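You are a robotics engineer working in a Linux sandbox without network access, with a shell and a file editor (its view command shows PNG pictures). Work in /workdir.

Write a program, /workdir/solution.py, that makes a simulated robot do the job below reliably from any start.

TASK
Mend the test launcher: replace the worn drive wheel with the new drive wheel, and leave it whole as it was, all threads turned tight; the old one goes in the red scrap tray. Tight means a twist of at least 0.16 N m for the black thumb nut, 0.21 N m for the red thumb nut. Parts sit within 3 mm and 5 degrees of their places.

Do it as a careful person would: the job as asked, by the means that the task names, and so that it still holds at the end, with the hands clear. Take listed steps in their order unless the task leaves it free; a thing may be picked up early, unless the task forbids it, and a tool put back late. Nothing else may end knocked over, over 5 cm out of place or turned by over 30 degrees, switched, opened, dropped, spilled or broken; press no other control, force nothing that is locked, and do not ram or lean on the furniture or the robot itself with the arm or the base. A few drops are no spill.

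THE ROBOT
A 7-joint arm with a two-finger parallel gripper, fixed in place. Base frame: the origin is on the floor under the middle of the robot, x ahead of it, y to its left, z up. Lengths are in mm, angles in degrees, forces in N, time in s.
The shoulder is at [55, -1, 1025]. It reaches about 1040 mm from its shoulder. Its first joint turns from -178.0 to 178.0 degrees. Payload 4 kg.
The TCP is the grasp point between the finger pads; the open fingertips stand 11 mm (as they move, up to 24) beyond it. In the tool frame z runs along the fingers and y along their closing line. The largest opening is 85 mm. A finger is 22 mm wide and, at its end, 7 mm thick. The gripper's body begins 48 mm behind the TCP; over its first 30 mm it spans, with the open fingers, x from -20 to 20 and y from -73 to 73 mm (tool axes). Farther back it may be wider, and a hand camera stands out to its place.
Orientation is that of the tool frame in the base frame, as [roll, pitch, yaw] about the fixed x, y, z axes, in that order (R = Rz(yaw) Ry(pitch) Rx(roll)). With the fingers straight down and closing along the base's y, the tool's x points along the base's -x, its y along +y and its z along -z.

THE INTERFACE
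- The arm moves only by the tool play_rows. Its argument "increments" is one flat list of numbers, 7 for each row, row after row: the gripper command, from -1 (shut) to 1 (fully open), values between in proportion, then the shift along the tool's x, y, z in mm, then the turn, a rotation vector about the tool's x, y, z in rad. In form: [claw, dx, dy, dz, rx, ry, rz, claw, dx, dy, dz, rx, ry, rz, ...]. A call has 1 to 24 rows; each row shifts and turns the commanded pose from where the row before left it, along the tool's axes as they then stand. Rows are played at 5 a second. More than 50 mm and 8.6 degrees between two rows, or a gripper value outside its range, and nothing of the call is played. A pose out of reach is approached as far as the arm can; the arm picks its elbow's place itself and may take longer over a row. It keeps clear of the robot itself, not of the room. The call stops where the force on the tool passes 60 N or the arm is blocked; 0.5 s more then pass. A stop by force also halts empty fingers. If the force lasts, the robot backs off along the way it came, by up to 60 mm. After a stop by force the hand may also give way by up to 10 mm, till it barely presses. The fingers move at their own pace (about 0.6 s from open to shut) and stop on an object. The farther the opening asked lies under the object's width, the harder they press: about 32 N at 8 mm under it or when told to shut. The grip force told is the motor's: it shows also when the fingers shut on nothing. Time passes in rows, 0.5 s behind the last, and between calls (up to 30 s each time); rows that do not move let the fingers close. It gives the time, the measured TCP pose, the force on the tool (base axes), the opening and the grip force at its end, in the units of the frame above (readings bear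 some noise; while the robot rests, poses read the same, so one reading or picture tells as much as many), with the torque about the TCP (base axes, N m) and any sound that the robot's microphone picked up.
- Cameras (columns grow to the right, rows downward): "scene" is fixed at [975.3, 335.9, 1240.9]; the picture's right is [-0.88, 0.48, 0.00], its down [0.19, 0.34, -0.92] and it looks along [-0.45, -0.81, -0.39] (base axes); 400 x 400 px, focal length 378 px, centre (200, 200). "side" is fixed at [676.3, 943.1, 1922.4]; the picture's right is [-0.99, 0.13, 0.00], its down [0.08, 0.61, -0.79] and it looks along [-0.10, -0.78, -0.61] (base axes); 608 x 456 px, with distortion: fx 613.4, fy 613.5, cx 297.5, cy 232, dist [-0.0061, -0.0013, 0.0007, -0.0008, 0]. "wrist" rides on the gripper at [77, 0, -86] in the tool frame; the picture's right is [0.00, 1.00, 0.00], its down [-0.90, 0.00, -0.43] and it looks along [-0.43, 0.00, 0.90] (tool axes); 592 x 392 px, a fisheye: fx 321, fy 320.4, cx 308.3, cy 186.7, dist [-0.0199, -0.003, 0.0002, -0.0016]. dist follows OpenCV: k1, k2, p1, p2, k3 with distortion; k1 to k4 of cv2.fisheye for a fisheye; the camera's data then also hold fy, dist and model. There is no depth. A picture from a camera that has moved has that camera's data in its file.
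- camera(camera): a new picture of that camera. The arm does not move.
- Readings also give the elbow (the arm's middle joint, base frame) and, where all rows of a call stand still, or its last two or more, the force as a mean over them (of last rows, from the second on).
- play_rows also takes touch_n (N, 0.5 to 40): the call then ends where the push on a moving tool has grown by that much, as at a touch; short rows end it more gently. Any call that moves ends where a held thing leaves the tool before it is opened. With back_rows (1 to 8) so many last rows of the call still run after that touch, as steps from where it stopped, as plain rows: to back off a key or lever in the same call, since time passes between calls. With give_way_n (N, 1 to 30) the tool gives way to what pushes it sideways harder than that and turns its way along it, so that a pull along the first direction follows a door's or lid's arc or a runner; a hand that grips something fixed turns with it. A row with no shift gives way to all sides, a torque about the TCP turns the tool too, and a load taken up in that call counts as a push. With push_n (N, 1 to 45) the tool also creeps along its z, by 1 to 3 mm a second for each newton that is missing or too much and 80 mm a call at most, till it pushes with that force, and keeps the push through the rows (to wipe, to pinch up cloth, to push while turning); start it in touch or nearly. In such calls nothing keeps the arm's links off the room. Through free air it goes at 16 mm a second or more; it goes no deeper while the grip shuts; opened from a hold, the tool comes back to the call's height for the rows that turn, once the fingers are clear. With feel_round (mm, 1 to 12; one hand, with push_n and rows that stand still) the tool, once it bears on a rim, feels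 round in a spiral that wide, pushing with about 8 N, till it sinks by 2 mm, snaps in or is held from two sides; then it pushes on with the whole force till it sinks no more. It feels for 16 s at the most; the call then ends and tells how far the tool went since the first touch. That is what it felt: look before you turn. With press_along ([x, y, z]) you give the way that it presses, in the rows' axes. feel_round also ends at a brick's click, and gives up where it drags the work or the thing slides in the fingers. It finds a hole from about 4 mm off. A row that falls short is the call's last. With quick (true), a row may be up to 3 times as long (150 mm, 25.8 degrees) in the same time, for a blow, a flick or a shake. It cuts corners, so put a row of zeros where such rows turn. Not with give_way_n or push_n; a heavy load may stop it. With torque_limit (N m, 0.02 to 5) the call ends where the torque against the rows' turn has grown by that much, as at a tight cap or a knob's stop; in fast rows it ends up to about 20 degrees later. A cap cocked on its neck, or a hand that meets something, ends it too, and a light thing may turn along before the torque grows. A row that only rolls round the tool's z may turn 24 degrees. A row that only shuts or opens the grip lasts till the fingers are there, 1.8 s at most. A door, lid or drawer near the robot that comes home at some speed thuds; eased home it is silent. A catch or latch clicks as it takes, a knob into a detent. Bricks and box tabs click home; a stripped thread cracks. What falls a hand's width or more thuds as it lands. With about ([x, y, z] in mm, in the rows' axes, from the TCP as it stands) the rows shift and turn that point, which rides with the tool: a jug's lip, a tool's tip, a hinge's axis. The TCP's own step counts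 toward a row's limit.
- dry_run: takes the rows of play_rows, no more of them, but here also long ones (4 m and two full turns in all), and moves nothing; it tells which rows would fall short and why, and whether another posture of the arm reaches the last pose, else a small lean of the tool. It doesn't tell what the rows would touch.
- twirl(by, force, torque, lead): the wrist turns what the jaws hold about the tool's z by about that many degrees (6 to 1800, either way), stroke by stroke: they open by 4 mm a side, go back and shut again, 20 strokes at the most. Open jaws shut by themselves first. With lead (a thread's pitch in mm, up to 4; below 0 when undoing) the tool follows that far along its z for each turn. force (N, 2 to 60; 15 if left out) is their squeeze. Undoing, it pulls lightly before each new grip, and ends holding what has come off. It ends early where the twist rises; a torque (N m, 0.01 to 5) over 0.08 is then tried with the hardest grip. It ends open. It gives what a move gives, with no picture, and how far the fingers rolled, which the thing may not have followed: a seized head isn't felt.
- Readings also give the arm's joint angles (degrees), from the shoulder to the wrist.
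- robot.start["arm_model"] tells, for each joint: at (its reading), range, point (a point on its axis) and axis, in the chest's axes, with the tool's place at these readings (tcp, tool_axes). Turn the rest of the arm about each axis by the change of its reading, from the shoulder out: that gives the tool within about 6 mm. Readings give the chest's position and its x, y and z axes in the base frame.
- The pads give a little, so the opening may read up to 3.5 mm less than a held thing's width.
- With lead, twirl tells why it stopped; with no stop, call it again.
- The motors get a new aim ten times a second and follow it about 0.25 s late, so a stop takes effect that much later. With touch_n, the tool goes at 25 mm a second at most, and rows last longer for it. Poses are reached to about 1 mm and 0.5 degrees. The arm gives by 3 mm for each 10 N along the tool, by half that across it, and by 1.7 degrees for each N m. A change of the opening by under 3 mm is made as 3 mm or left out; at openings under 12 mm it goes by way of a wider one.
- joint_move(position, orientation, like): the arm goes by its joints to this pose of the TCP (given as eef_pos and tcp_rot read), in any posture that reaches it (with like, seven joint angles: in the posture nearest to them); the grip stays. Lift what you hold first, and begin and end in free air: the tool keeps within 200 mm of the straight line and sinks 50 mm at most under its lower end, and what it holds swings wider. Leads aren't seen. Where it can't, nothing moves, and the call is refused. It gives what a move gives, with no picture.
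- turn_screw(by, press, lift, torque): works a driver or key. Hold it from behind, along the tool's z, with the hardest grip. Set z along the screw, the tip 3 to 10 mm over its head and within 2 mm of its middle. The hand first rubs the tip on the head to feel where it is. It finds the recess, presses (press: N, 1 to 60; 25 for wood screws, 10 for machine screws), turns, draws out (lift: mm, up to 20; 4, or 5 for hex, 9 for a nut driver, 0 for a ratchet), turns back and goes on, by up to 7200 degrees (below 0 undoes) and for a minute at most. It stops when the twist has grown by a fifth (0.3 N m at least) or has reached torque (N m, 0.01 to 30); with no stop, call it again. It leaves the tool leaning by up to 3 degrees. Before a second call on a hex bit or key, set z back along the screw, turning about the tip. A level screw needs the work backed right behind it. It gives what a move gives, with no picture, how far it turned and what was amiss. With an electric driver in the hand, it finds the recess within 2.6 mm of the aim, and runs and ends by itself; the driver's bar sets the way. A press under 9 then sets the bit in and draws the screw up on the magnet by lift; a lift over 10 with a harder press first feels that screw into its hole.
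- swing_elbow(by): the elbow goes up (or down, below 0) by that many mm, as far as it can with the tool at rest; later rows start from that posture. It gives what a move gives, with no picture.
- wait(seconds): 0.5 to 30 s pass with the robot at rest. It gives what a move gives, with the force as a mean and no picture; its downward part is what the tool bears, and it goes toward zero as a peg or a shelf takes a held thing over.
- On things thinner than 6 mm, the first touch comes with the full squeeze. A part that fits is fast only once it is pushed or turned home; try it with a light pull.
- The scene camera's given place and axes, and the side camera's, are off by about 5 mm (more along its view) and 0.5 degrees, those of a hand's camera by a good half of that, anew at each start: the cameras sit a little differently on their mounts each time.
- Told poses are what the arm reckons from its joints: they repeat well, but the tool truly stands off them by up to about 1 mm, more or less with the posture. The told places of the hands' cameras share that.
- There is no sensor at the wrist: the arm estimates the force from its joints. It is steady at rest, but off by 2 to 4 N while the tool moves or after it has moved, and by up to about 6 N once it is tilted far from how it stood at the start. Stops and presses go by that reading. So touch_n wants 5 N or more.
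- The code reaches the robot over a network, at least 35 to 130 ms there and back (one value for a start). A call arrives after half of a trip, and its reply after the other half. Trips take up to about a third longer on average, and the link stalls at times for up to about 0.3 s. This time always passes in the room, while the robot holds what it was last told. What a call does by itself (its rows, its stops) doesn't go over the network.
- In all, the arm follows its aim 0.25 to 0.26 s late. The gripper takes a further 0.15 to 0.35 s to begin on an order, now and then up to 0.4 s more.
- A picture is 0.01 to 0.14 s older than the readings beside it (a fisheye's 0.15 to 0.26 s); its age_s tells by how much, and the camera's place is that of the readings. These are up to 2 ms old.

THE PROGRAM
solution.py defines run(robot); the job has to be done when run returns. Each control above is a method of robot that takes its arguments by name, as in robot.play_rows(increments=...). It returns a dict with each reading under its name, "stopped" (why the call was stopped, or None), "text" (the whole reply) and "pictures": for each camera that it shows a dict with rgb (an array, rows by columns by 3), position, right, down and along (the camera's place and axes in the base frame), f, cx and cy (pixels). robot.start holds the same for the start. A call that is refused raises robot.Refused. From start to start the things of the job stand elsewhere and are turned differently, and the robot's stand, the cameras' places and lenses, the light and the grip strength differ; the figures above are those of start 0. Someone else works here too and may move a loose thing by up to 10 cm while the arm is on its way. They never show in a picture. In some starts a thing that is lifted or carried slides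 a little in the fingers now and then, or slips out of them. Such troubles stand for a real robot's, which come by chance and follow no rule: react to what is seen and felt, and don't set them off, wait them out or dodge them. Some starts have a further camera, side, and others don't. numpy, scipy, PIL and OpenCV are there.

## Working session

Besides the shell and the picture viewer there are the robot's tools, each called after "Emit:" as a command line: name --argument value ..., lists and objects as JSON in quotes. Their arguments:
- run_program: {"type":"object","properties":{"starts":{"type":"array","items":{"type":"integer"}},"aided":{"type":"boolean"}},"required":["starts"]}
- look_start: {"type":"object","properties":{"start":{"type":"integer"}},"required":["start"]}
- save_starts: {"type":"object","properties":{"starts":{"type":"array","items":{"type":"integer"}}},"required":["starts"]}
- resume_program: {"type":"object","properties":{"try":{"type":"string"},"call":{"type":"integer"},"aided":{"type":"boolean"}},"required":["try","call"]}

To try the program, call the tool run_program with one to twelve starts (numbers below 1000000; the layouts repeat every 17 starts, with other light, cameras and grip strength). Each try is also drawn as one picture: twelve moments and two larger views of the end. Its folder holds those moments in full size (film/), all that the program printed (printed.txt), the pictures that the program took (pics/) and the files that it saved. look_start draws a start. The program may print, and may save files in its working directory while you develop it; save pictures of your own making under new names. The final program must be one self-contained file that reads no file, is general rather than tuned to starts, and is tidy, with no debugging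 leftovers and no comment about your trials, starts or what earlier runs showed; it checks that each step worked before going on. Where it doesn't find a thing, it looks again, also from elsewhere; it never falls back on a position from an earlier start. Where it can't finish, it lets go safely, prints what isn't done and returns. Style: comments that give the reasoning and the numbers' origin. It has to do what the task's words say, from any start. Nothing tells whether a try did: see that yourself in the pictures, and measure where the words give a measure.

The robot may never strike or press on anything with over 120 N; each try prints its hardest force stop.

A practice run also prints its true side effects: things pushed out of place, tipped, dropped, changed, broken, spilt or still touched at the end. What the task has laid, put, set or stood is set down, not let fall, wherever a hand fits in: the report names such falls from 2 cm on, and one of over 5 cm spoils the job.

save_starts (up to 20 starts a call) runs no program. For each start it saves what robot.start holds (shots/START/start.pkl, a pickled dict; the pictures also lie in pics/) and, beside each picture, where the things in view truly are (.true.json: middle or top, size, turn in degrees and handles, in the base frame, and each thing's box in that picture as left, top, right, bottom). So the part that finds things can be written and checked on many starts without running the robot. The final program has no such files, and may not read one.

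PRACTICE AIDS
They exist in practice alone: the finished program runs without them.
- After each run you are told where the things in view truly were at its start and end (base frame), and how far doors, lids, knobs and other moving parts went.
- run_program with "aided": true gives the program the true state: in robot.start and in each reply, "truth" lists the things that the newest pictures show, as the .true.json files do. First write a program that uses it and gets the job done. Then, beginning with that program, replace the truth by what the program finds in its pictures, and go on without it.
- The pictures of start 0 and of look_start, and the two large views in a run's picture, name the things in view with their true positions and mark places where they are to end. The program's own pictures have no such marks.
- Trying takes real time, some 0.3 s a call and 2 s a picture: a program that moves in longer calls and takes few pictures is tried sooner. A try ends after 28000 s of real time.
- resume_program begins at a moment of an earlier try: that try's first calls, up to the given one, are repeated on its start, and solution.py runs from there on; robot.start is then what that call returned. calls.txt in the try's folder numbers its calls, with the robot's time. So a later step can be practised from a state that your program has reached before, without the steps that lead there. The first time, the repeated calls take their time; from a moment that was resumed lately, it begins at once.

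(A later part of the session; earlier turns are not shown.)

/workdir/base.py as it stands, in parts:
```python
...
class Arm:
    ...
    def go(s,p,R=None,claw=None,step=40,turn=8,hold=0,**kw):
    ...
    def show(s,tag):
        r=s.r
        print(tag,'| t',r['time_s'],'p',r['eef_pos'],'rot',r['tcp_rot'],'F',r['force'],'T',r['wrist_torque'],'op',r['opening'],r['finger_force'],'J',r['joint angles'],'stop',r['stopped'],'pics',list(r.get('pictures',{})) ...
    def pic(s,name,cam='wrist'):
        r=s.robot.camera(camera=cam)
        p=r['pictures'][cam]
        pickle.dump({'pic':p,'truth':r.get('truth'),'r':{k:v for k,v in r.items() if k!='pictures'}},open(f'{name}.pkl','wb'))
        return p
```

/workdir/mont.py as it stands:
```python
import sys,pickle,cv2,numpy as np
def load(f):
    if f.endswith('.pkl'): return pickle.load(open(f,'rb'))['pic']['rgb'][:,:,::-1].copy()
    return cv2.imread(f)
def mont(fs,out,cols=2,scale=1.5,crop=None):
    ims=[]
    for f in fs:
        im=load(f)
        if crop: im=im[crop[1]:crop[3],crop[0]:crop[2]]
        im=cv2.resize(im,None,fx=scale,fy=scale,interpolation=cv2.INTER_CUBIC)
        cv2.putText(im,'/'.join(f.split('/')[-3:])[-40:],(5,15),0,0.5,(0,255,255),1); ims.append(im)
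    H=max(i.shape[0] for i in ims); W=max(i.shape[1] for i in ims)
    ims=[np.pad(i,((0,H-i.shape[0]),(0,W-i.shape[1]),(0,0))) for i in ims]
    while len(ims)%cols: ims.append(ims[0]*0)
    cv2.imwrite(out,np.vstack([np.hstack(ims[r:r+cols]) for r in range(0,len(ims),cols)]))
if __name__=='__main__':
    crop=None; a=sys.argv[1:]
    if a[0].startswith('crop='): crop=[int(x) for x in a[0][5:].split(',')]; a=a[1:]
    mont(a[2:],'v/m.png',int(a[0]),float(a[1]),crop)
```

```bash
cd /workdir; head -42 runs/003_start1/printed.txt | cut -c1-220;  python3 mont.py 2 1.3 runs/003_start1/{wheel,pre,grip,held}.pkl
```

```text
go [ 523. -382. 1060.] | t 2.1 p [522.2, -382.1, 1058.7] rot [179.9, 0.2, -135.1] F [-1.4, 0.2, 0.5] T [-0.01, -0.22, 0.04] op 85.2 0.0 J [-33.2, 43.4, 19.4, 40.6, -13.4, 97.6, -89.3] stop None pics []
go [ 353. -525.  951.] | t 4.4 p [353.8, -525.5, 952.6] rot [-180.0, -0.1, -135.1] F [1.1, -0.7, 1.0] T [0.17, 0.11, -0.04] op 85.2 0.1 J [-52.2, 44.8, 19.8, 58.0, -13.9, 79.2, -65.9] stop None pics []
go [ 353. -525.  801.] | t 6.1 p [352.5, -525.4, 801.0] rot [-180.0, -0.1, -135.1] F [-0.6, -2.4, 0.7] T [0.36, -0.1, 0.0] op 85.2 0.1 J [-52.7, 53.4, 16.8, 69.9, -15.6, 58.8, -63.9] stop None pics []
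go [ 353. -525.  951.] | t 7.9 p [353.0, -524.7, 951.0] rot [-180.0, -0.2, -135.1] F [0.2, 0.7, 2.0] T [0.02, 0.1, 0.01] op 85.2 0.0 J [-52.3, 44.6, 19.3, 58.5, -13.5, 78.7, -66.1] stop None pics []
go [ 593.7 -311.3  930. ] | t 11.3 p [592.5, -309.6, 930.6] rot [180.0, -0.2, -44.9] F [0.2, -1.7, -1.1] T [0.17, 0.05, 0.11] op 85.2 0.0 J [-30.7, 47.2, -0.9, 55.7, 0.7, 76.9, -15.0] stop None pics []
zero | t 12.0 p [592.4, -309.7, 930.7] rot [180.0, -0.2, -44.9] F [0.2, -1.9, -1.0] T [0.17, 0.05, 0.12] op 85.2 0.0 J [-30.7, 47.2, -0.9, 55.8, 0.7, 76.8, -15.0] stop None pics []
zero | t 12.8 p [592.4, -309.7, 930.7] rot [180.0, -0.2, -44.9] F [0.1, -1.9, -0.9] T [0.19, 0.04, 0.11] op 85.2 0.2 J [-30.7, 47.2, -0.9, 55.8, 0.7, 76.8, -15.0] stop None pics []
go [ 593.7 -311.3  930. ] | t 13.7 p [594.1, -311.4, 930.0] rot [180.0, -0.2, -44.9] F [-0.6, 0.2, 1.0] T [-0.02, -0.09, 0.1] op 85.2 0.1 J [-30.7, 47.6, -0.8, 55.1, 0.7, 77.1, -14.9] stop None pics []
go [ 593.7 -311.3  930. ] | t 14.7 p [593.1, -311.5, 930.0] rot [-179.9, 0.5, -44.9] F [0.8, -0.1, 1.1] T [0.02, 0.12, -0.05] op 85.2 0.2 J [-30.9, 48.0, -0.9, 54.2, 0.4, 78.2, -14.7] stop None pics []
go [ 593.7 -311.3  930. ] | t 15.6 p [594.0, -311.4, 930.0] rot [180.0, -0.2, -44.9] F [0.2, -1.0, 0.5] T [0.01, 0.06, -0.03] op 85.2 0.0 J [-30.7, 47.6, -0.8, 55.1, 0.6, 77.1, -14.9] stop None pics []
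dx 0.3 | t 16.4 p [594.0, -311.4, 930.0] rot [180.0, -0.2, -44.9] F [0.1, -0.8, 0.7] T [-0.01, 0.06, -0.03] op 85.2 0.0 J [-30.7, 47.6, -0.8, 55.1, 0.6, 77.1, -14.9] stop None pics []
dx 0.3 | t 17.1 p [594.0, -311.4, 930.0] rot [180.0, -0.2, -44.9] F [0.1, -0.9, 0.4] T [0.01, 0.04, -0.03] op 85.2 0.1 J [-30.7, 47.6, -0.8, 55.1, 0.6, 77.1, -14.9] stop None pics []
dx 0.3 | t 17.8 p [595.2, -311.6, 930.4] rot [180.0, -0.2, -44.9] F [0.7, -0.4, 0.6] T [0.04, 0.1, 0.02] op 85.2 0.1 J [-30.7, 47.7, -0.8, 54.8, 0.6, 77.3, -14.9] stop None pics []
dx -0.3 | t 18.6 p [595.1, -311.6, 930.3] rot [180.0, -0.2, -44.9] F [0.6, -0.5, 0.8] T [0.05, 0.11, 0.02] op 85.2 0.0 J [-30.7, 47.7, -0.8, 54.8, 0.6, 77.3, -14.9] stop None pics []
dx -0.3 | t 19.3 p [594.0, -311.5, 930.1] rot [180.0, -0.2, -44.9] F [1.0, -0.1, 1.0] T [-0.09, 0.11, 0.11] op 85.2 0.0 J [-30.7, 47.6, -0.8, 55.1, 0.6, 77.1, -14.9] stop None pics []
dx -0.3 | t 20.1 p [594.1, -311.5, 930.1] rot [180.0, -0.2, -44.9] F [1.0, -0.1, 0.9] T [-0.08, 0.1, 0.13] op 85.2 0.0 J [-30.7, 47.6, -0.8, 55.1, 0.6, 77.1, -14.9] stop None pics []
dx 1 | t 20.8 p [595.1, -311.5, 930.2] rot [180.0, -0.2, -44.9] F [0.1, 0.4, 1.0] T [-0.16, 0.05, 0.05] op 85.2 0.0 J [-30.7, 47.7, -0.8, 54.8, 0.6, 77.3, -14.9] stop None pics []
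dx 1 | t 21.6 p [594.7, -312.8, 930.2] rot [180.0, -0.2, -44.9] F [0.3, 0.3, 1.9] T [-0.11, 0.12, -0.04] op 85.2 0.1 J [-30.8, 47.8, -0.8, 54.7, 0.6, 77.3, -14.8] stop None pics []
dx -1 | t 22.3 p [594.9, -311.5, 929.6] rot [180.0, -0.2, -44.9] F [0.3, 0.4, 2.1] T [-0.08, 0.06, -0.02] op 85.2 0.1 J [-30.7, 47.8, -0.8, 54.8, 0.6, 77.2, -14.9] stop None pics []
dx -1 | t 23.1 p [593.9, -311.3, 930.1] rot [180.0, -0.2, -44.9] F [0.0, 0.0, 0.9] T [-0.11, -0.06, 0.0] op 85.2 0.1 J [-30.7, 47.6, -0.8, 55.2, 0.6, 77.1, -14.9] stop None pics []
go [ 593.7 -311.3  900. ] | t 24.5 p [593.8, -310.8, 900.2] rot [180.0, -0.2, -44.9] F [-0.5, 1.3, -0.8] T [-0.07, -0.04, -0.01] op 47.1 0.0 J [-30.6, 48.8, -0.7, 58.4, 0.6, 72.7, -14.9] stop None pics []
go [ 593.7 -311.3  882. ] | t 25.5 p [593.3, -311.4, 882.2] rot [-179.8, 0.4, -44.9] F [0.9, 0.2, -0.9] T [0.02, 0.28, 0.01] op 47.1 0.3 J [-30.9, 50.1, -0.8, 59.2, 0.3, 71.1, -14.7] stop None pics []
go [ 593.7 -311.3  882. ] | t 26.4 p [594.1, -311.4, 881.9] rot [179.8, 0.1, -45.4] F [1.0, -0.1, -0.3] T [-0.07, 0.32, -0.04] op 47.1 0.1 J [-30.4, 50.0, -0.4, 59.3, 0.5, 70.9, -15.4] stop None pics []
go [ 593.7 -311.3  882. ] | t 28.3 p [594.2, -311.7, 882.4] rot [-179.8, -0.6, -44.9] F [2.7, -1.6, -0.6] T [-0.26, 0.25, 0.15] op 30.0 37.7 J [-30.7, 49.4, -0.7, 60.4, 0.5, 69.6, -14.8] stop None pics []
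twirl | t 56.1 p [593.8, -311.2, 883.5] rot [-179.8, 0.1, 135.1] F [0.7, -0.1, -0.3] T [-0.01, 0.18, -0.07] op 44.7 0.0 J [-44.7, 54.5, -35.8, 58.5, 29.8, 75.0, 148.6] stop None pics []
, 1024.6]
 ['chest axes: [[1.0, 0.0, 0.0], [0.0, 1.0, 0.0], [0.0, 0.0, 1.0]]', 'fingers rolled: -360.0', 'strokes: 3'] ['stopped', 'text', 'time_s', 'eef_pos', 'tcp_rot', 'force', 'mean force', 'wrist_torque', 'opening', 'finger_f
[([594.0, -311.0, 865.0], -135.0, 0), ([452.0, -453.0, 863.0], -135.0, 0)]
twirl | t 94.4 p [593.7, -311.3, 884.9] rot [179.7, -0.1, 135.4] F [0.5, 0.8, -0.5] T [-0.21, 0.16, -0.16] op 44.7 0.2 J [-44.0, 53.8, -33.0, 58.6, 26.9, 74.3, 150.6] stop None pics []
, 1024.6]
 ['chest axes: [[1.0, 0.0, 0.0], [0.0, 1.0, 0.0], [0.0, 0.0, 1.0]]', 'fingers rolled: -360.0', 'strokes: 3'] ['stopped', 'text', 'time_s', 'eef_pos', 'tcp_rot', 'force', 'mean force', 'wrist_torque', 'opening', 'finger_f
[([594.0, -311.0, 866.0], -135.0, 0), ([452.0, -453.0, 863.0], -135.0, 0)]
twirl | t 132.8 p [593.8, -311.0, 885.7] rot [-179.8, -0.1, 135.5] F [1.7, 0.8, 0.9] T [-0.09, 0.37, 0.04] op 44.4 0.1 J [-42.9, 53.4, -30.9, 58.2, 25.5, 74.4, 151.4] stop None pics []
, 1024.6]
 ['chest axes: [[1.0, 0.0, 0.0], [0.0, 1.0, 0.0], [0.0, 0.0, 1.0]]', 'fingers rolled: -360.0', 'strokes: 3'] ['stopped', 'text', 'time_s', 'eef_pos', 'tcp_rot', 'force', 'mean force', 'wrist_torque', 'opening', 'finger_f
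[([594.0, -311.0, 867.0], -135.0, 0), ([452.0, -453.0, 863.0], -135.0, 0)]
twirl | t 170.4 p [593.8, -311.0, 887.0] rot [-179.9, 0.2, 135.3] F [-0.1, -0.9, -1.5] T [0.07, 0.02, -0.01] op 44.4 0.2 J [-42.7, 52.9, -29.9, 58.7, 24.7, 73.7, 151.5] stop None pics []
, 1024.6]
 ['chest axes: [[1.0, 0.0, 0.0], [0.0, 1.0, 0.0], [0.0, 0.0, 1.0]]', 'fingers rolled: -360.0', 'strokes: 3'] ['stopped', 'text', 'time_s', 'eef_pos', 'tcp_rot', 'force', 'mean force', 'wrist_torque', 'opening', 'finger_f
[([594.0, -311.0, 868.0], -136.0, 0), ([452.0, -453.0, 863.0], -135.0, 0)]
twirl | t 208.3 p [593.9, -311.4, 888.7] rot [179.7, 0.1, 135.1] F [0.0, 0.8, 0.1] T [-0.05, 0.12, -0.04] op 44.7 0.1 J [-42.8, 52.8, -29.7, 58.5, 24.0, 73.8, 151.9] stop None pics []
, 1024.6]
```

View /workdir/v/m.png

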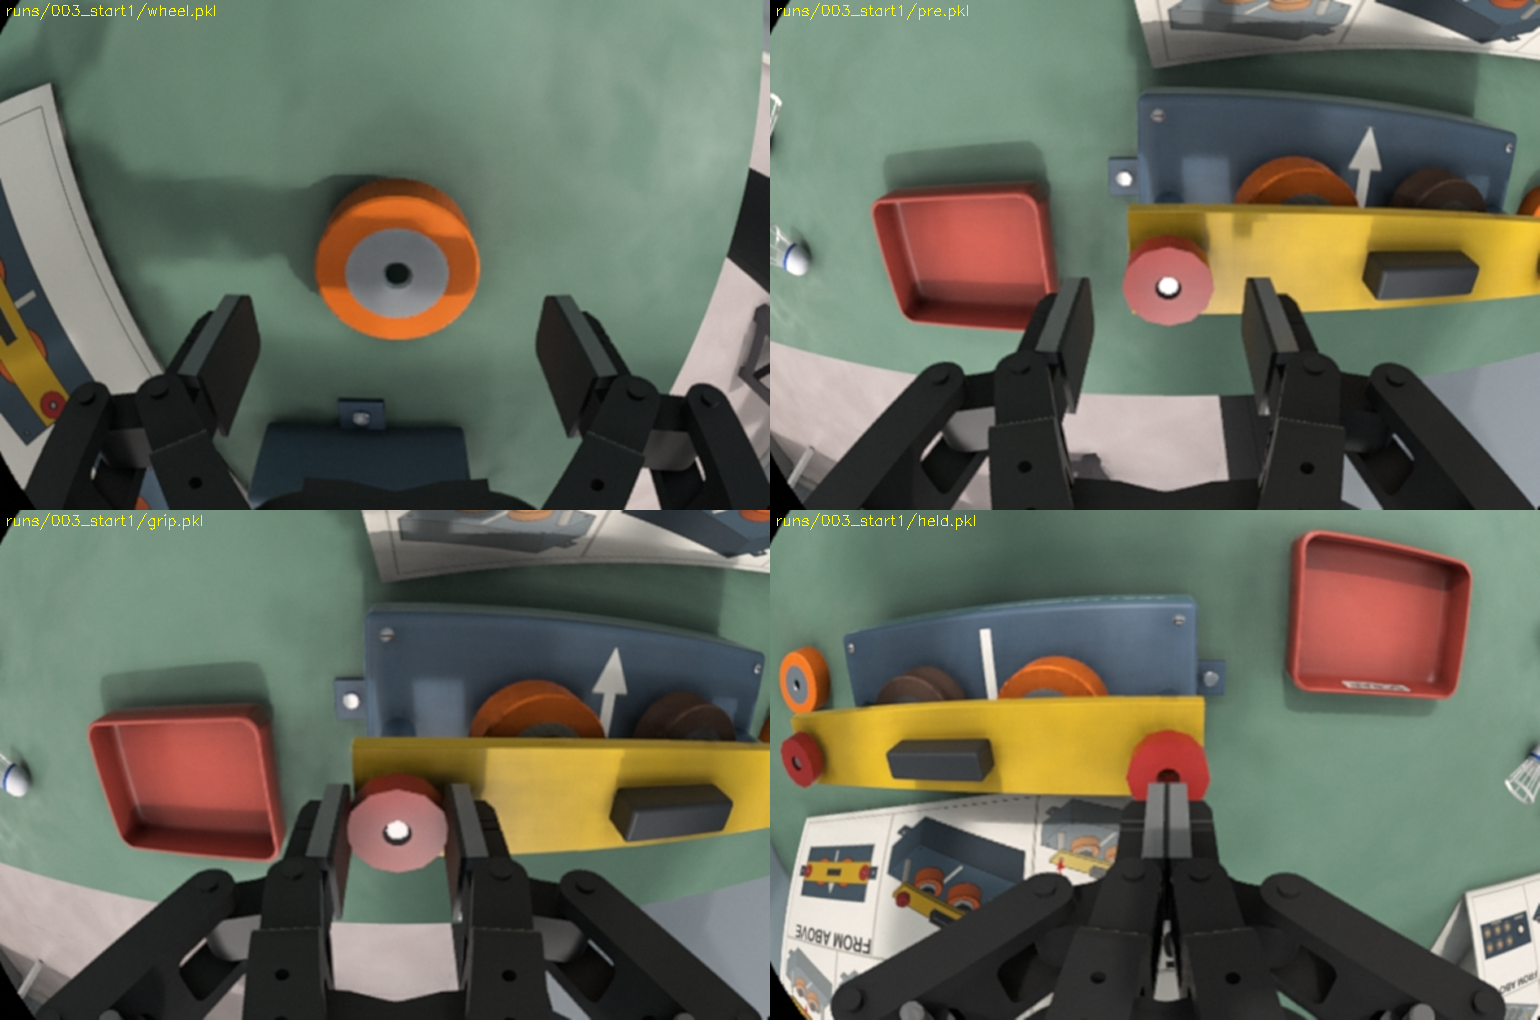

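```bash
cd /workdir; tail -5 runs/003_start1/calls.txt; cat base.py > solution.py; cat >> solution.py <<'E'
import time
def tr(r,name):
    return [(t['centre'],t['yaw'],t['tilt']) for t in r.get('truth',[]) if t['name']==name]
def extra(r): return {k:v for k,v in r.items() if k not in ('text','time_s','eef_pos','tcp_rot','force','wrist_torque','opening','finger_force','joint angles','elbow','chest position','chest axes','truth','pictures','stopped','mean force')}
def run(robot):
    a=Arm(robot); z=np.array([0,0,1.])
    t=time.time()
    for k in range(3):
        a.r=robot.twirl(by=-1080,force=30,torque=0.6,lead=-1.25); a.show('twirl'); print(extra(a.r), time.time()-t)
        r=robot.camera(camera='wrist'); print(tr(r,'red thumb nut'))
        if a.r['finger_force']>5: break
    print(a.r['text'])
    a.claw=-1
    a.pic('off')
    p=a.p
    a.go(a.p+z*30); a.pic('held')
    a.go(p+z*3)
    a.go(p-z*5,touch_n=6,step=2); print(extra(a.r))
    r=robot.camera(camera='wrist'); print(tr(r,'red thumb nut'))
    for k in range(4):
        a.r=robot.twirl(by=1800,force=30,torque=0.3,lead=1.25); a.show('twirl'); print(extra(a.r), time.time()-t)
        r=robot.camera(camera='wrist'); print(tr(r,'red thumb nut'))
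        if a.r['fingers rolled']<1700: break
    print(a.r['text'])
E
```

```text
37 208.3 s camera
38 246.5 s twirl
39 246.5 s camera
40 247.8 s play_rows
41 247.8 s camera
```

Emit:
resume_program --try "003_start1" --call 39 --aided true

```text
start 1: the program ran to its end; ended at 336 s after 10 calls; force stops 0; side effects: none; picture: runs/004_start1/film.png
truly, at the start (base frame, mm): wheel guard middle [523.0, -382.0, 860.0], turned -135.0 degrees; drive wheel middle [552.0, -353.0, 814.0], turned -135.0 degrees; drive wheel middle [353.0, -525.0, 751.0], turned 78.0 degrees; black thumb nut middle [552.0, -353.0, 833.0], turned -135.0 degrees; red thumb nut middle [594.0, -311.0, 863.0], turned -135.0 degrees; black thumb nut middle [494.0, -411.0, 833.0], turned -135.0 degrees; red thumb nut middle [452.0, -453.0, 863.0], turned -135.0 degrees; worn drive wheel middle [494.0, -411.0, 814.0], turned -135.0 degrees; red scrap tray top [658.0, -177.0, 743.0], turned -135.0 degrees
truly, at the end (base frame, mm): wheel guard middle [523.0, -382.0, 860.0], turned -135.0 degrees; drive wheel middle [552.0, -353.0, 814.0], turned -135.0 degrees; drive wheel middle [353.0, -525.0, 751.0], turned 78.0 degrees; black thumb nut middle [552.0, -353.0, 833.0], turned -135.0 degrees; red thumb nut middle [594.0, -311.0, 868.0], turned 101.0 degrees; black thumb nut middle [494.0, -411.0, 833.0], turned -135.0 degrees; red thumb nut middle [452.0, -453.0, 863.0], turned -135.0 degrees; worn drive wheel middle [494.0, -411.0, 814.0], turned -135.0 degrees; red scrap tray top [658.0, -177.0, 743.0], turned -135.0 degrees; scrap tray middle [658.0, -177.0, 755.0], turned -135.0 degrees; leaflet middle [603.0, -578.0, 873.0], turned -126.0 degrees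; used cork middle [794.0, -27.0, 753.0], turned 15.0 degrees; used frame middle [892.0, -117.0, 757.0], turned -85.0 degrees; used frame middle [820.0, -20.0, 757.0], turned 15.0 degrees; used cork middle [890.0, -91.0, 753.0], turned -85.0 degrees
2, -0.13] op 30.0 37.8 J [-43.2, 52.8, -31.4, 57.6, 25.2, 75.5, 161.1] stop it has come off its thread and is still held pics []
{'fingers rolled': -190.0, 'strokes': 2} 13.180915832519531
[([594.0, -312.0, 877.0], 53.0, 0), ([452.0, -453.0, 863.0], -135.0, 0)]
time_s: 266.3
eef_pos: [593.6, -311.5, 896.4]
tcp_rot: [179.8, 0.0, 144.9]
force: [2.5, -2.3, -0.5]
wrist_torque: [0.37, 0.32, -0.13]
opening: 30.0
finger_force: 37.8
joint angles: [-43.2, 52.8, -31.4, 57.6, 25.2, 75.5, 161.1]
elbow: [299.0, -233.0, 1281.9]
chest position: [-0.0, -0.0, 1024.6]
chest axes: [[1.0, 0.0, 0.0], [0.0, 1.0, 0.0], [0.0, 0.0, 1.0]]
fingers rolled: -190.0
strokes: 2
stopped: it has come off its thread and is still held
go [ 593.6 -311.5  926.4] | t 267.2 p [593.6, -311.3, 926.1] rot [179.9, -0.1, 144.9] F [0.5, 0.0, 0.8] T [0.04, 0.13, 0.08] op 30.0 38.0 J [-42.9, 51.5, -31.8, 54.4, 24.6, 79.7, 162.0] stop None pics []
go [ 593.6 -311.5  899.4] | t 267.9 p [593.7, -311.3, 900.1] rot [179.9, 0.1, 144.8] F [0.1, 0.3, 0.9] T [-0.02, 0.14, -0.06] op 30.0 37.6 J [-43.2, 52.5, -31.4, 57.4, 25.1, 75.8, 161.1] stop None pics []
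go [ 593.6 -311.5  891.4] | t 269.7 p [594.1, -311.4, 894.9] rot [179.8, 0.0, 144.9] F [0.7, -0.2, 0.8] T [-0.01, 0.25, 0.14] op 30.0 37.3 J [-43.1, 52.9, -31.3, 57.5, 25.2, 75.4, 161.1] stop stopped in row 5: the force on the tool changed by as much as was asked; the commanded pose now lies on the row's line, as far along as the tool got pics []
{"joints allow a turn about the tool's z of": [360.0, -20.0], 'stopped in row 5': "the force on the tool changed by as much as was asked; the commanded pose now lies on the row's line, as far along as the tool got"}
[([594.0, -312.0, 875.0], 53.0, 0), ([452.0, -453.0, 863.0], -135.0, 0)]
twirl | t 336.3 p [593.9, -311.1, 891.8] rot [-179.7, 0.2, -166.1] F [1.3, -0.4, 0.5] T [0.08, 0.27, -0.02] op 44.7 0.1 J [-14.9, 51.9, 36.2, 60.3, -28.7, 75.4, -119.2] stop None pics []
{'fingers rolled': 1030.0, 'strokes': 6} 62.14183235168457
[([594.0, -311.0, 868.0], 101.0, 0), ([452.0, -453.0, 863.0], -135.0, 0)]
time_s: 336.3
eef_pos: [593.9, -311.1, 891.8]
tcp_rot: [-179.7, 0.2, -166.1]
force: [1.3, -0.4, 0.5]
mean force: [1.31, -0.7, 0.49]
wrist_torque: [0.08, 0.27, -0.02]
opening: 44.7
finger_force: 0.1
joint angles: [-14.9, 51.9, 36.2, 60.3, -28.7, 75.4, -119.2]
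elbow: [380.9, -91.9, 1281.0]
chest position: [-0.0, -0.0, 1024.6]
chest axes: [[1.0, 0.0, 0.0], [0.0, 1.0, 0.0], [0.0, 0.0, 1.0]]
fingers rolled: 1030.0
strokes: 6
```

```bash
cd /workdir; cat runs/004*/printed.txt | cut -c1-260
```

```text
twirl | t 266.3 p [593.6, -311.5, 896.4] rot [179.8, 0.0, 144.9] F [2.5, -2.3, -0.5] T [0.37, 0.32, -0.13] op 30.0 37.8 J [-43.2, 52.8, -31.4, 57.6, 25.2, 75.5, 161.1] stop it has come off its thread and is still held pics []
{'fingers rolled': -190.0, 'strokes': 2} 13.180915832519531
[([594.0, -312.0, 877.0], 53.0, 0), ([452.0, -453.0, 863.0], -135.0, 0)]
time_s: 266.3
eef_pos: [593.6, -311.5, 896.4]
tcp_rot: [179.8, 0.0, 144.9]
force: [2.5, -2.3, -0.5]
wrist_torque: [0.37, 0.32, -0.13]
opening: 30.0
finger_force: 37.8
joint angles: [-43.2, 52.8, -31.4, 57.6, 25.2, 75.5, 161.1]
elbow: [299.0, -233.0, 1281.9]
chest position: [-0.0, -0.0, 1024.6]
chest axes: [[1.0, 0.0, 0.0], [0.0, 1.0, 0.0], [0.0, 0.0, 1.0]]
fingers rolled: -190.0
strokes: 2
stopped: it has come off its thread and is still held
go [ 593.6 -311.5  926.4] | t 267.2 p [593.6, -311.3, 926.1] rot [179.9, -0.1, 144.9] F [0.5, 0.0, 0.8] T [0.04, 0.13, 0.08] op 30.0 38.0 J [-42.9, 51.5, -31.8, 54.4, 24.6, 79.7, 162.0] stop None pics []
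go [ 593.6 -311.5  899.4] | t 267.9 p [593.7, -311.3, 900.1] rot [179.9, 0.1, 144.8] F [0.1, 0.3, 0.9] T [-0.02, 0.14, -0.06] op 30.0 37.6 J [-43.2, 52.5, -31.4, 57.4, 25.1, 75.8, 161.1] stop None pics []
go [ 593.6 -311.5  891.4] | t 269.7 p [594.1, -311.4, 894.9] rot [179.8, 0.0, 144.9] F [0.7, -0.2, 0.8] T [-0.01, 0.25, 0.14] op 30.0 37.3 J [-43.1, 52.9, -31.3, 57.5, 25.2, 75.4, 161.1] stop stopped in row 5: the force on the tool changed by as much as was as
{"joints allow a turn about the tool's z of": [360.0, -20.0], 'stopped in row 5': "the force on the tool changed by as much as was asked; the commanded pose now lies on the row's line, as far along as the tool got"}
[([594.0, -312.0, 875.0], 53.0, 0), ([452.0, -453.0, 863.0], -135.0, 0)]
twirl | t 336.3 p [593.9, -311.1, 891.8] rot [-179.7, 0.2, -166.1] F [1.3, -0.4, 0.5] T [0.08, 0.27, -0.02] op 44.7 0.1 J [-14.9, 51.9, 36.2, 60.3, -28.7, 75.4, -119.2] stop None pics []
{'fingers rolled': 1030.0, 'strokes': 6} 62.14183235168457
[([594.0, -311.0, 868.0], 101.0, 0), ([452.0, -453.0, 863.0], -135.0, 0)]
time_s: 336.3
eef_pos: [593.9, -311.1, 891.8]
tcp_rot: [-179.7, 0.2, -166.1]
force: [1.3, -0.4, 0.5]
mean force: [1.31, -0.7, 0.49]
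wrist_torque: [0.08, 0.27, -0.02]
opening: 44.7
finger_force: 0.1
joint angles: [-14.9, 51.9, 36.2, 60.3, -28.7, 75.4, -119.2]
elbow: [380.9, -91.9, 1281.0]
chest position: [-0.0, -0.0, 1024.6]
chest axes: [[1.0, 0.0, 0.0], [0.0, 1.0, 0.0], [0.0, 0.0, 1.0]]
fingers rolled: 1030.0
strokes: 6
```

```bash
cd /workdir; tail -4 runs/004_start1/calls.txt; cat >> base.py <<'E'
import time
def tr(r,name):
    return [(t['centre'],t['yaw'],t['tilt']) for t in r.get('truth',[]) if t['name']==name]
def extra(r): return {k:v for k,v in r.items() if k not in ('text','time_s','eef_pos','tcp_rot','force','wrist_torque','opening','finger_force','joint angles','elbow','chest position','chest axes','truth','pictures','stopped','mean force')}
E
cat base.py > solution.py; cat >> solution.py <<'E'
def run(robot):
    a=Arm(robot); z=np.array([0,0,1.])
    t=time.time()
    def look(): 
        r=robot.camera(camera='wrist'); print('   ',tr(r,'red thumb nut')[:1], round(time.time()-t))
    for k in range(4):
        a.r=robot.twirl(by=1800,force=30,torque=0.3,lead=1.25); a.show('twirl'); print(extra(a.r))
        look()
        if a.r['stopped']: break
    print(a.r['text'])
    def rows(rs,**kw):
        a.r=robot.play_rows(increments=[float(x) for r in rs for x in r],**kw); a.show(str(rs[0])+str(len(rs)))
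    rows([[-1,0,0,0,0,0,0]]*3)
    look()
    for k in range(8):
        rows([[-1,0,0,0,0,0,np.radians(-2)]]); look()
    for k in range(12):
        rows([[-1,0,0,0,0,0,np.radians(2)]]); look()
        if abs(a.r['wrist_torque'][2])>0.5: break
    rows([[0.1,0,0,0,0,0,0]])
    j=a.r['joint angles'][6]
    n=int((150+j)/24)
    if n: rows([[0.1,0,0,0,0,0,np.radians(23.9)]]*n)
    for k in range(2):
        rows([[-1,0,0,0,0,0,0]]+[[-1,0,0,0,0,0,np.radians(-23.9)]]*12); look()
        rows([[0.1,0,0,0,0,0,0]]+[[0.1,0,0,0,0,0,np.radians(23.9)]]*12); look()
E
```

```text
46 269.7 s play_rows
47 269.8 s camera
48 336.3 s twirl
49 336.4 s camera
```

Emit:
resume_program --try "004_start1" --call 49 --aided true

```text
start 1: the program ran to its end; ended at 506 s after 50 calls; force stops 0; side effects: none; picture: runs/005_start1/film.png
truly, at the start (base frame, mm): wheel guard middle [523.0, -382.0, 860.0], turned -135.0 degrees; drive wheel middle [552.0, -353.0, 814.0], turned -135.0 degrees; drive wheel middle [353.0, -525.0, 751.0], turned 78.0 degrees; black thumb nut middle [552.0, -353.0, 833.0], turned -135.0 degrees; red thumb nut middle [594.0, -311.0, 863.0], turned -135.0 degrees; black thumb nut middle [494.0, -411.0, 833.0], turned -135.0 degrees; red thumb nut middle [452.0, -453.0, 863.0], turned -135.0 degrees; worn drive wheel middle [494.0, -411.0, 814.0], turned -135.0 degrees; red scrap tray top [658.0, -177.0, 743.0], turned -135.0 degrees
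truly, at the end (base frame, mm): wheel guard middle [523.0, -382.0, 860.0], turned -135.0 degrees; drive wheel middle [552.0, -353.0, 814.0], turned -135.0 degrees; drive wheel middle [353.0, -525.0, 751.0], turned 78.0 degrees; black thumb nut middle [552.0, -353.0, 833.0], turned -135.0 degrees; red thumb nut middle [594.0, -311.0, 865.0], turned -60.0 degrees; black thumb nut middle [494.0, -411.0, 833.0], turned -135.0 degrees; red thumb nut middle [452.0, -453.0, 863.0], turned -135.0 degrees; worn drive wheel middle [494.0, -411.0, 814.0], turned -135.0 degrees; red scrap tray top [658.0, -177.0, 743.0], turned -135.0 degrees; scrap tray middle [658.0, -177.0, 755.0], turned -135.0 degrees; leaflet middle [603.0, -578.0, 873.0], turned -126.0 degrees; used cork middle [794.0, -27.0, 753.0], turned 15.0 degrees; used frame middle [892.0, -117.0, 757.0], turned -85.0 degrees; used frame middle [820.0, -20.0, 757.0], turned 15.0 degrees; used cork middle [890.0, -91.0, 753.0], turned -85.0 degrees
)]1 | t 478.5 p [594.2, -310.8, 889.0] rot [179.8, -0.2, -110.8] F [2.1, -0.8, -0.3] T [0.2, 0.51, 0.31] op 27.6 37.7 J [-20.5, 50.5, 22.4, 59.3, -17.6, 73.5, -70.3] stop None pics []
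    [([594.0, -311.0, 863.0], 92.0, 0)] 121
[-1, 0, 0, 0, 0, 0, np.float64(0.03490658503988659)]1 | t 479.3 p [594.2, -310.8, 889.0] rot [179.8, -0.2, -112.4] F [1.2, -0.6, -1.5] T [0.37, 0.2, 0.34] op 27.6 37.7 J [-20.4, 50.5, 22.8, 59.3, -17.9, 73.5, -71.8] stop None pics []
    [([594.0, -311.0, 863.0], 90.0, 0)] 123
[-1, 0, 0, 0, 0, 0, np.float64(0.03490658503988659)]1 | t 480.1 p [594.2, -310.8, 889.0] rot [179.8, -0.2, -114.5] F [0.6, -1.8, -1.4] T [0.39, 0.06, 0.5] op 27.6 37.9 J [-20.2, 50.5, 23.2, 59.3, -18.2, 73.5, -73.6] stop None pics []
    [([594.0, -311.0, 863.0], 89.0, 0)] 125
[-1, 0, 0, 0, 0, 0, np.float64(0.03490658503988659)]1 | t 480.9 p [594.2, -310.8, 889.0] rot [179.8, -0.2, -116.4] F [-0.6, -2.3, -1.0] T [0.35, -0.14, 0.54] op 27.9 37.7 J [-20.0, 50.6, 23.7, 59.4, -18.6, 73.6, -75.4] stop None pics []
    [([594.0, -311.0, 863.0], 87.0, 0)] 127
[0.1, 0, 0, 0, 0, 0, 0]1 | t 482.1 p [594.2, -310.8, 888.9] rot [179.8, -0.2, -117.5] F [-0.7, -1.9, -0.7] T [0.28, 0.0, 0.02] op 46.8 0.0 J [-19.9, 50.6, 23.9, 59.4, -18.8, 73.6, -76.3] stop None pics []
[0.1, 0, 0, 0, 0, 0, np.float64(0.41713369122664473)]3 | t 483.6 p [594.3, -310.2, 889.4] rot [-179.6, -0.2, 170.9] F [1.5, 0.1, 0.9] T [0.0, 0.04, 0.01] op 46.8 0.0 J [-4.1, 63.4, 72.7, 60.6, -58.2, 89.2, -128.7] stop None pics []
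[-1, 0, 0, 0, 0, 0, 0]13 | t 489.2 p [593.9, -310.8, 889.6] rot [-179.9, 0.2, 98.0] F [-0.1, 0.7, 0.8] T [0.14, 0.0, -0.02] op 29.7 37.4 J [-50.6, 60.0, -56.1, 57.8, 46.9, 81.8, 103.3] stop None pics []
    [([594.0, -311.0, 864.0], 14.0, 0)] 135
[0.1, 0, 0, 0, 0, 0, 0]13 | t 494.7 p [594.2, -310.3, 889.6] rot [-179.8, -0.2, 170.9] F [0.8, -2.0, -1.2] T [0.33, 0.13, -0.05] op 46.5 0.0 J [-6.8, 58.8, 60.7, 60.3, -48.3, 83.8, -132.7] stop None pics []
    [([594.0, -311.0, 864.0], 14.0, 0)] 139
[-1, 0, 0, 0, 0, 0, 0]13 | t 500.3 p [593.9, -310.7, 889.7] rot [-179.9, 0.4, 97.9] F [-1.2, 2.0, 1.8] T [0.05, -0.17, -0.1] op 27.6 37.4 J [-52.4, 63.3, -65.0, 57.8, 54.7, 85.4, 99.9] stop None pics []
    [([594.0, -311.0, 865.0], -60.0, 0)] 147
[0.1, 0, 0, 0, 0, 0, 0]13 | t 505.7 p [594.2, -310.5, 889.4] rot [-179.7, -0.1, 170.9] F [0.7, -2.8, -1.0] T [0.46, 0.12, -0.02] op 46.8 0.0 J [-6.5, 59.3, 62.1, 60.4, -49.5, 84.3, -132.1] stop None pics []
    [([594.0, -311.0, 865.0], -60.0, 0)] 150
```

```bash
cd /workdir; cat runs/005*/printed.txt | cut -c1-260
```

```text
twirl | t 397.4 p [593.9, -311.2, 890.1] rot [-179.9, -0.3, 153.7] F [0.7, -0.9, -0.4] T [0.2, 0.19, -0.11] op 44.7 0.1 J [-12.5, 53.9, 43.3, 59.6, -34.3, 78.1, -156.7] stop None pics []
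{'fingers rolled': 760.0, 'strokes': 5}
    [([594.0, -311.0, 866.0], 61.0, 0)] 42
twirl | t 465.7 p [594.2, -310.8, 889.1] rot [179.8, -0.3, -115.3] F [0.3, 0.8, -0.5] T [0.0, 0.02, -0.04] op 44.7 0.1 J [-20.1, 50.5, 23.4, 59.4, -18.3, 73.5, -74.4] stop the twist at the wrist rose to the torque asked for pics []
{'fingers rolled': 682.0, 'strokes': 6}
    [([594.0, -311.0, 863.0], 87.0, 0)] 92
time_s: 465.7
eef_pos: [594.2, -310.8, 889.1]
tcp_rot: [179.8, -0.3, -115.3]
force: [0.3, 0.8, -0.5]
mean force: [0.25, 0.75, -0.43]
wrist_torque: [0.0, 0.02, -0.04]
opening: 44.7
finger_force: 0.1
joint angles: [-20.1, 50.5, 23.4, 59.4, -18.3, 73.5, -74.4]
elbow: [365.0, -118.1, 1290.1]
chest position: [-0.0, -0.0, 1024.6]
chest axes: [[1.0, 0.0, 0.0], [0.0, 1.0, 0.0], [0.0, 0.0, 1.0]]
fingers rolled: 682.0
strokes: 6
stopped: the twist at the wrist rose to the torque asked for
[-1, 0, 0, 0, 0, 0, 0]3 | t 467.3 p [594.2, -310.8, 889.1] rot [179.8, -0.3, -115.4] F [-0.1, 0.2, -0.3] T [-0.03, -0.28, -0.12] op 27.6 37.2 J [-20.1, 50.5, 23.4, 59.4, -18.3, 73.5, -74.5] stop None pics []
    [([594.0, -311.0, 863.0], 87.0, 0)] 95
[-1, 0, 0, 0, 0, 0, np.float64(-0.03490658503988659)]1 | t 468.1 p [594.2, -310.8, 889.1] rot [179.8, -0.3, -113.9] F [1.5, 0.6, -0.5] T [0.07, 0.34, -0.42] op 27.6 37.2 J [-20.2, 50.5, 23.1, 59.4, -18.1, 73.5, -73.2] stop None pics []
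    [([594.0, -311.0, 863.0], 88.0, 0)] 97
[-1, 0, 0, 0, 0, 0, np.float64(-0.03490658503988659)]1 | t 468.9 p [594.2, -310.8, 889.1] rot [179.8, -0.3, -111.8] F [1.1, -0.1, 0.9] T [0.16, 0.34, -0.32] op 27.6 37.6 J [-20.4, 50.4, 22.7, 59.3, -17.7, 73.4, -71.3] stop None pics []
    [([594.0, -311.0, 863.0], 90.0, 0)] 99
[-1, 0, 0, 0, 0, 0, np.float64(-0.03490658503988659)]1 | t 469.7 p [594.2, -310.8, 889.1] rot [179.7, -0.3, -109.9] F [0.6, 1.1, 1.0] T [0.08, 0.25, -0.44] op 27.6 38.2 J [-20.6, 50.4, 22.2, 59.3, -17.3, 73.4, -69.6] stop None pics []
    [([594.0, -311.0, 863.0], 92.0, 0)] 100
[-1, 0, 0, 0, 0, 0, np.float64(-0.03490658503988659)]1 | t 470.5 p [594.2, -310.8, 889.1] rot [179.7, -0.3, -107.9] F [1.5, 0.8, 1.2] T [0.1, 0.36, -0.29] op 27.6 38.1 J [-20.7, 50.4, 21.8, 59.2, -17.0, 73.4, -67.8] stop None pics []
    [([594.0, -311.0, 863.0], 94.0, 0)] 102
[-1, 0, 0, 0, 0, 0, np.float64(-0.03490658503988659)]1 | t 471.3 p [594.2, -310.8, 889.0] rot [179.7, -0.3, -105.9] F [1.7, -0.7, 0.4] T [0.26, 0.35, -0.24] op 27.9 38.6 J [-20.9, 50.4, 21.4, 59.2, -16.6, 73.3, -66.0] stop None pics []
    [([594.0, -311.0, 863.0], 96.0, 0)] 104
[-1, 0, 0, 0, 0, 0, np.float64(-0.03490658503988659)]1 | t 472.1 p [594.2, -310.8, 889.0] rot [179.7, -0.3, -103.7] F [1.5, -1.5, 0.5] T [0.35, 0.44, -0.18] op 27.9 37.7 J [-21.1, 50.3, 20.9, 59.2, -16.2, 73.2, -64.0] stop None pics []
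    [([594.0, -311.0, 863.0], 98.0, 0)] 106
[-1, 0, 0, 0, 0, 0, np.float64(-0.03490658503988659)]1 | t 472.9 p [594.2, -310.8, 889.0] rot [179.7, -0.3, -101.5] F [1.5, -2.6, 2.0] T [0.52, 0.39, -0.21] op 27.9 37.9 J [-21.3, 50.2, 20.4, 59.2, -15.8, 73.1, -62.1] stop None pics []
    [([594.0, -311.0, 863.0], 100.0, 0)] 108
[-1, 0, 0, 0, 0, 0, np.float64(-0.03490658503988659)]1 | t 473.7 p [594.2, -310.8, 889.0] rot [179.7, -0.3, -99.5] F [1.3, -1.3, 1.2] T [0.22, -0.07, -0.19] op 27.9 37.6 J [-21.5, 50.2, 20.0, 59.2, -15.4, 73.1, -60.3] stop None pics []
    [([594.0, -311.0, 863.0], 102.0, 0)] 110
[-1, 0, 0, 0, 0, 0, np.float64(0.03490658503988659)]1 | t 474.5 p [594.2, -310.8, 889.0] rot [179.7, -0.3, -100.9] F [2.0, -1.5, -0.6] T [0.21, 0.33, 0.11] op 27.6 37.6 J [-21.4, 50.2, 20.3, 59.2, -15.7, 73.1, -61.5] stop None pics []
    [([594.0, -311.0, 863.0], 101.0, 0)] 112
[-1, 0, 0, 0, 0, 0, np.float64(0.03490658503988659)]1 | t 475.3 p [594.2, -310.8, 889.0] rot [179.7, -0.3, -102.9] F [-0.1, -0.7, -0.4] T [0.02, -0.04, 0.05] op 27.6 37.8 J [-21.2, 50.3, 20.7, 59.2, -16.1, 73.2, -63.3] stop None pics []
    [([594.0, -311.0, 863.0], 99.0, 0)] 114
[-1, 0, 0, 0, 0, 0, np.float64(0.03490658503988659)]1 | t 476.1 p [594.2, -310.8, 889.0] rot [179.7, -0.3, -104.8] F [2.0, 0.2, -0.5] T [0.02, 0.54, 0.09] op 27.6 38.4 J [-21.0, 50.3, 21.1, 59.3, -16.4, 73.3, -65.0] stop None pics []
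    [([594.0, -311.0, 863.0], 97.0, 0)] 116
[-1, 0, 0, 0, 0, 0, np.float64(0.03490658503988659)]1 | t 476.9 p [594.2, -310.8, 889.0] rot [179.7, -0.3, -106.7] F [1.1, 0.8, 0.0] T [-0.11, 0.3, 0.31] op 27.6 38.3 J [-20.9, 50.4, 21.5, 59.2, -16.8, 73.3, -66.7] stop None pics []
    [([594.0, -311.0, 863.0], 95.0, 0)] 118
[-1, 0, 0, 0, 0, 0, np.float64(0.03490658503988659)]1 | t 477.7 p [594.2, -310.8, 889.0] rot [179.7, -0.3, -108.6] F [1.6, -1.3, -0.1] T [0.15, 0.29, 0.26] op 27.6 37.6 J [-20.7, 50.4, 22.0, 59.3, -17.1, 73.4, -68.4] stop None pics []
    [([594.0, -311.0, 863.0], 94.0, 0)] 120
[-1, 0, 0, 0, 0, 0, np.float64(0.03490658503988659)]1 | t 478.5 p [594.2, -310.8, 889.0] rot [179.8, -0.2, -110.8] F [2.1, -0.8, -0.3] T [0.2, 0.51, 0.31] op 27.6 37.7 J [-20.5, 50.5, 22.4, 59.3, -17.6, 73.5, -70.3] stop None pics []
    [([594.0, -311.0, 863.0], 92.0, 0)] 121
[-1, 0, 0, 0, 0, 0, np.float64(0.03490658503988659)]1 | t 479.3 p [594.2, -310.8, 889.0] rot [179.8, -0.2, -112.4] F [1.2, -0.6, -1.5] T [0.37, 0.2, 0.34] op 27.6 37.7 J [-20.4, 50.5, 22.8, 59.3, -17.9, 73.5, -71.8] stop None pics []
    [([594.0, -311.0, 863.0], 90.0, 0)] 123
[-1, 0, 0, 0, 0, 0, np.float64(0.03490658503988659)]1 | t 480.1 p [594.2, -310.8, 889.0] rot [179.8, -0.2, -114.5] F [0.6, -1.8, -1.4] T [0.39, 0.06, 0.5] op 27.6 37.9 J [-20.2, 50.5, 23.2, 59.3, -18.2, 73.5, -73.6] stop None pics []
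    [([594.0, -311.0, 863.0], 89.0, 0)] 125
[-1, 0, 0, 0, 0, 0, np.float64(0.03490658503988659)]1 | t 480.9 p [594.2, -310.8, 889.0] rot [179.8, -0.2, -116.4] F [-0.6, -2.3, -1.0] T [0.35, -0.14, 0.54] op 27.9 37.7 J [-20.0, 50.6, 23.7, 59.4, -18.6, 73.6, -75.4] stop None pics []
    [([594.0, -311.0, 863.0], 87.0, 0)] 127
[0.1, 0, 0, 0, 0, 0, 0]1 | t 482.1 p [594.2, -310.8, 888.9] rot [179.8, -0.2, -117.5] F [-0.7, -1.9, -0.7] T [0.28, 0.0, 0.02] op 46.8 0.0 J [-19.9, 50.6, 23.9, 59.4, -18.8, 73.6, -76.3] stop None pics []
[0.1, 0, 0, 0, 0, 0, np.float64(0.41713369122664473)]3 | t 483.6 p [594.3, -310.2, 889.4] rot [-179.6, -0.2, 170.9] F [1.5, 0.1, 0.9] T [0.0, 0.04, 0.01] op 46.8 0.0 J [-4.1, 63.4, 72.7, 60.6, -58.2, 89.2, -128.7] stop None pics []
[-1, 0, 0, 0, 0, 0, 0]13 | t 489.2 p [593.9, -310.8, 889.6] rot [-179.9, 0.2, 98.0] F [-0.1, 0.7, 0.8] T [0.14, 0.0, -0.02] op 29.7 37.4 J [-50.6, 60.0, -56.1, 57.8, 46.9, 81.8, 103.3] stop None pics []
    [([594.0, -311.0, 864.0], 14.0, 0)] 135
[0.1, 0, 0, 0, 0, 0, 0]13 | t 494.7 p [594.2, -310.3, 889.6] rot [-179.8, -0.2, 170.9] F [0.8, -2.0, -1.2] T [0.33, 0.13, -0.05] op 46.5 0.0 J [-6.8, 58.8, 60.7, 60.3, -48.3, 83.8, -132.7] stop None pics []
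    [([594.0, -311.0, 864.0], 14.0, 0)] 139
[-1, 0, 0, 0, 0, 0, 0]13 | t 500.3 p [593.9, -310.7, 889.7] rot [-179.9, 0.4, 97.9] F [-1.2, 2.0, 1.8] T [0.05, -0.17, -0.1] op 27.6 37.4 J [-52.4, 63.3, -65.0, 57.8, 54.7, 85.4, 99.9] stop None pics []
    [([594.0, -311.0, 865.0], -60.0, 0)] 147
[0.1, 0, 0, 0, 0, 0, 0]13 | t 505.7 p [594.2, -310.5, 889.4] rot [-179.7, -0.1, 170.9] F [0.7, -2.8, -1.0] T [0.46, 0.12, -0.02] op 46.8 0.0 J [-6.5, 59.3, 62.1, 60.4, -49.5, 84.3, -132.1] stop None pics []
    [([594.0, -311.0, 865.0], -60.0, 0)] 150
```

```bash
cd /workdir; cat > base.py <<'E'
import numpy as np, cv2, pickle, time
from scipy.spatial.transform import Rotation as Rot
UP=np.array([0,0,1.])
def rot_of(r): return Rot.from_euler('xyz', r['tcp_rot'], degrees=True).as_matrix()
def pose(yaw, lean=0):
    return Rot.from_euler('xyz',[180,0,yaw],degrees=True).as_matrix() @ Rot.from_euler('y',lean,degrees=True).as_matrix()
def az(p): return np.degrees(np.arctan2(p[1],p[0]-60))
def tr(r,name):
    return [(t['centre'],t['yaw'],t['tilt']) for t in r.get('truth',[]) if t['name']==name]
def extra(r): return {k:v for k,v in r.items() if k not in ('text','time_s','eef_pos','tcp_rot','force','wrist_torque','opening','finger_force','joint angles','elbow','chest position','chest axes','truth','pictures','stopped','mean force',"joints allow a turn about the tool's z of")}
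def claw(mm): return float(np.clip(mm/42.5-1,-1,1))
class Arm:
    def __init__(s, robot):
        s.robot=robot; s.r=robot.start; s.claw=claw(s.r['opening']) if s.r['finger_force']<5 else -1.0; s.n=0
        s.yaw=az(s.p)+s.r['joint angles'][6]; s.sync()
    def sync(s):
        s.aim=s.p; s.aimR=s.R
        y=np.degrees(np.arctan2(s.R[0,1],-s.R[1,1])); ref=az(s.p)+s.r['joint angles'][6]
        s.yaw=ref+(y-ref+180)%360-180
        s.lean=np.degrees(np.arcsin(np.clip(s.R[2,0],-1,1)))
    @property
    def p(s): return np.array(s.r['eef_pos'],float)
    @property
    def R(s): return rot_of(s.r)
    def play(s,rows,**kw):
        for i in range(0,len(rows),24):
            s.r=s.robot.play_rows(increments=[float(x) for r in rows[i:i+24] for x in r],**kw)
            if s.r['stopped']:
                s.sync(); return False
        return True
    def go(s,p,yaw=None,lean=None,w=None,step=40,hold=0,**kw):
        if w is not None: s.claw=claw(w)
        p=np.array(p,float); yaw=s.yaw if yaw is None else yaw; lean=s.lean if lean is None else lean
        n=max(1,int(np.ceil(max(np.linalg.norm(p-s.aim)/step,np.hypot(yaw-s.yaw,lean-s.lean)/7.5))))
        rows=[]; R=s.aimR
        for i in range(1,n+1):
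            Ri=pose(s.yaw+(yaw-s.yaw)*i/n,s.lean+(lean-s.lean)*i/n)
            rows.append([s.claw,*(R.T@(p-s.aim)/n),*Rot.from_matrix(R.T@Ri).as_rotvec()]); R=Ri
        rows+=[[s.claw,0,0,0,0,0,0]]*hold
        s.aim=p; s.aimR=R; s.yaw=yaw; s.lean=lean
        ok=s.play(rows,**kw)
        s.show('go %s'%np.round(p,1))
        return ok
    def jaw(s,w):
        s.claw=claw(w); s.play([[s.claw,0,0,0,0,0,0]]); s.show('jaw %s'%w)
    def stroke(s,deg,pitch,wopen,**kw):
        n=int(np.ceil(abs(deg)/23.9)); d=np.radians(deg/n); dz=pitch*deg/360
        ok=s.play([[-1,0,0,0,0,0,0]]+[[-1,0,0,dz/n,0,0,d]]*n,**kw); s.show('  turn')
        if not ok: return ok
        s.claw=claw(wopen)
        ok=s.play([[s.claw,0,0,0,0,0,0]]+[[s.claw,0,0,0,0,0,-d]]*n)
        if ok: s.aim=s.aim-UP*dz
        return ok
    def twirl(s,**kw):
        s.r=s.robot.twirl(**kw); s.sync(); s.claw=claw(s.r['opening']) if s.r['finger_force']<5 else -1.0
        s.show('twirl %s'%extra(s.r)); return s.r['stopped']
    def show(s,tag):
        r=s.r
        print(tag,'| t',r['time_s'],'p',r['eef_pos'],'rot',r['tcp_rot'],'F',r['force'],'Tz',r['wrist_torque'][2],'op',r['opening'],r['finger_force'],'J',[int(j) for j in r['joint angles']],(r['stopped'] or '')[:70],r.get('sound',''))
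    def pic(s,name,cam='wrist'):
        r=s.robot.camera(camera=cam)
        p=r['pictures'][cam]
        pickle.dump({'pic':p,'truth':r.get('truth'),'r':{k:v for k,v in r.items() if k!='pictures'}},open(f'{name}.pkl','wb'))
        return r
E
cat base.py > solution.py; cat >> solution.py <<'E'
def run(robot):
    a=Arm(robot); T=robot.start['truth']
    c=np.array([523.26,-381.84,0]); u=np.array([1,1,0])/2**.5; v=np.array([1,-1,0])/2**.5
    def L(x,y,z): return c+u*x+v*y+UP*z
    def undo(p,name,n):
        y=az(p)-120
        a.go(p+UP*45,y,0,w=46,hold=1); a.pic(name+'_pre')
        a.go(p,step=15,hold=1)
        for k in range(n): a.stroke(-240,1.25,42)
        print(tr(a.pic(name+'_mid'),name[:-1]+' thumb nut'))
        for k in range(5):
            if a.twirl(by=-720,force=30,torque=0.8,lead=-1.25): break
        print(tr(a.pic(name+'_off'),name[:-1]+' thumb nut'))
        a.go(a.aim+UP*30,step=10)
    def park(q,name,w,yaw=-45):
        a.go([*a.aim[:2],925]); a.go([*q[:2],925],yaw,0); a.go(q+UP*12,hold=1); a.pic(name+'_held')
        a.go(q-UP*10,step=2,touch_n=6); a.jaw(w); a.go(a.aim+UP*35,hold=1); r=a.pic(name+'_parked'); print(r['truth']); a.go([*a.aim[:2],925])
    a.go(L(0,0,1000),-45,0)
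    undo(L(100,0,882),'red1',8); park(L(-200,70,766),'red1',46)
    undo(L(-100,0,882),'red2',8); park(L(-270,70,766),'red2',46)
    a.go(L(0,0,925),-135,0,w=40,hold=1); a.pic('guard_pre')
    a.go(L(0,0,883),step=15,hold=1); a.jaw(0); a.pic('guard_grip')
    a.go(L(0,0,925),step=5,hold=1); a.pic('guard_up')
    park(L(0,-105,775),'guard',36,-135)
    a.go(L(0,0,930),-45,0,w=85,hold=1); a.pic('open1')
    a.go(L(-100,0,910),-45,0,w=85,hold=1); a.pic('open2')
    undo(L(-41,0,851),'black1',5); park(L(-340,70,766),'black1',46)
    a.go(L(-41,0,925),-135,0,w=76,hold=1); a.go(L(-41,0,875),hold=1); a.pic('worn_pre')
    a.go(L(-41,0,828),step=15,hold=1); a.jaw(0); a.pic('worn_grip')
    a.go(L(-41,0,870),step=5,hold=1); a.pic('worn_up')
    park(np.array([658,-177,768]),'worn',70,-45)
    a.go(L(-41,0,925),-135,0,w=76,hold=1); a.go(L(-41,0,875),hold=1); a.pic('shaft')
E
```

```text
(no output)
```

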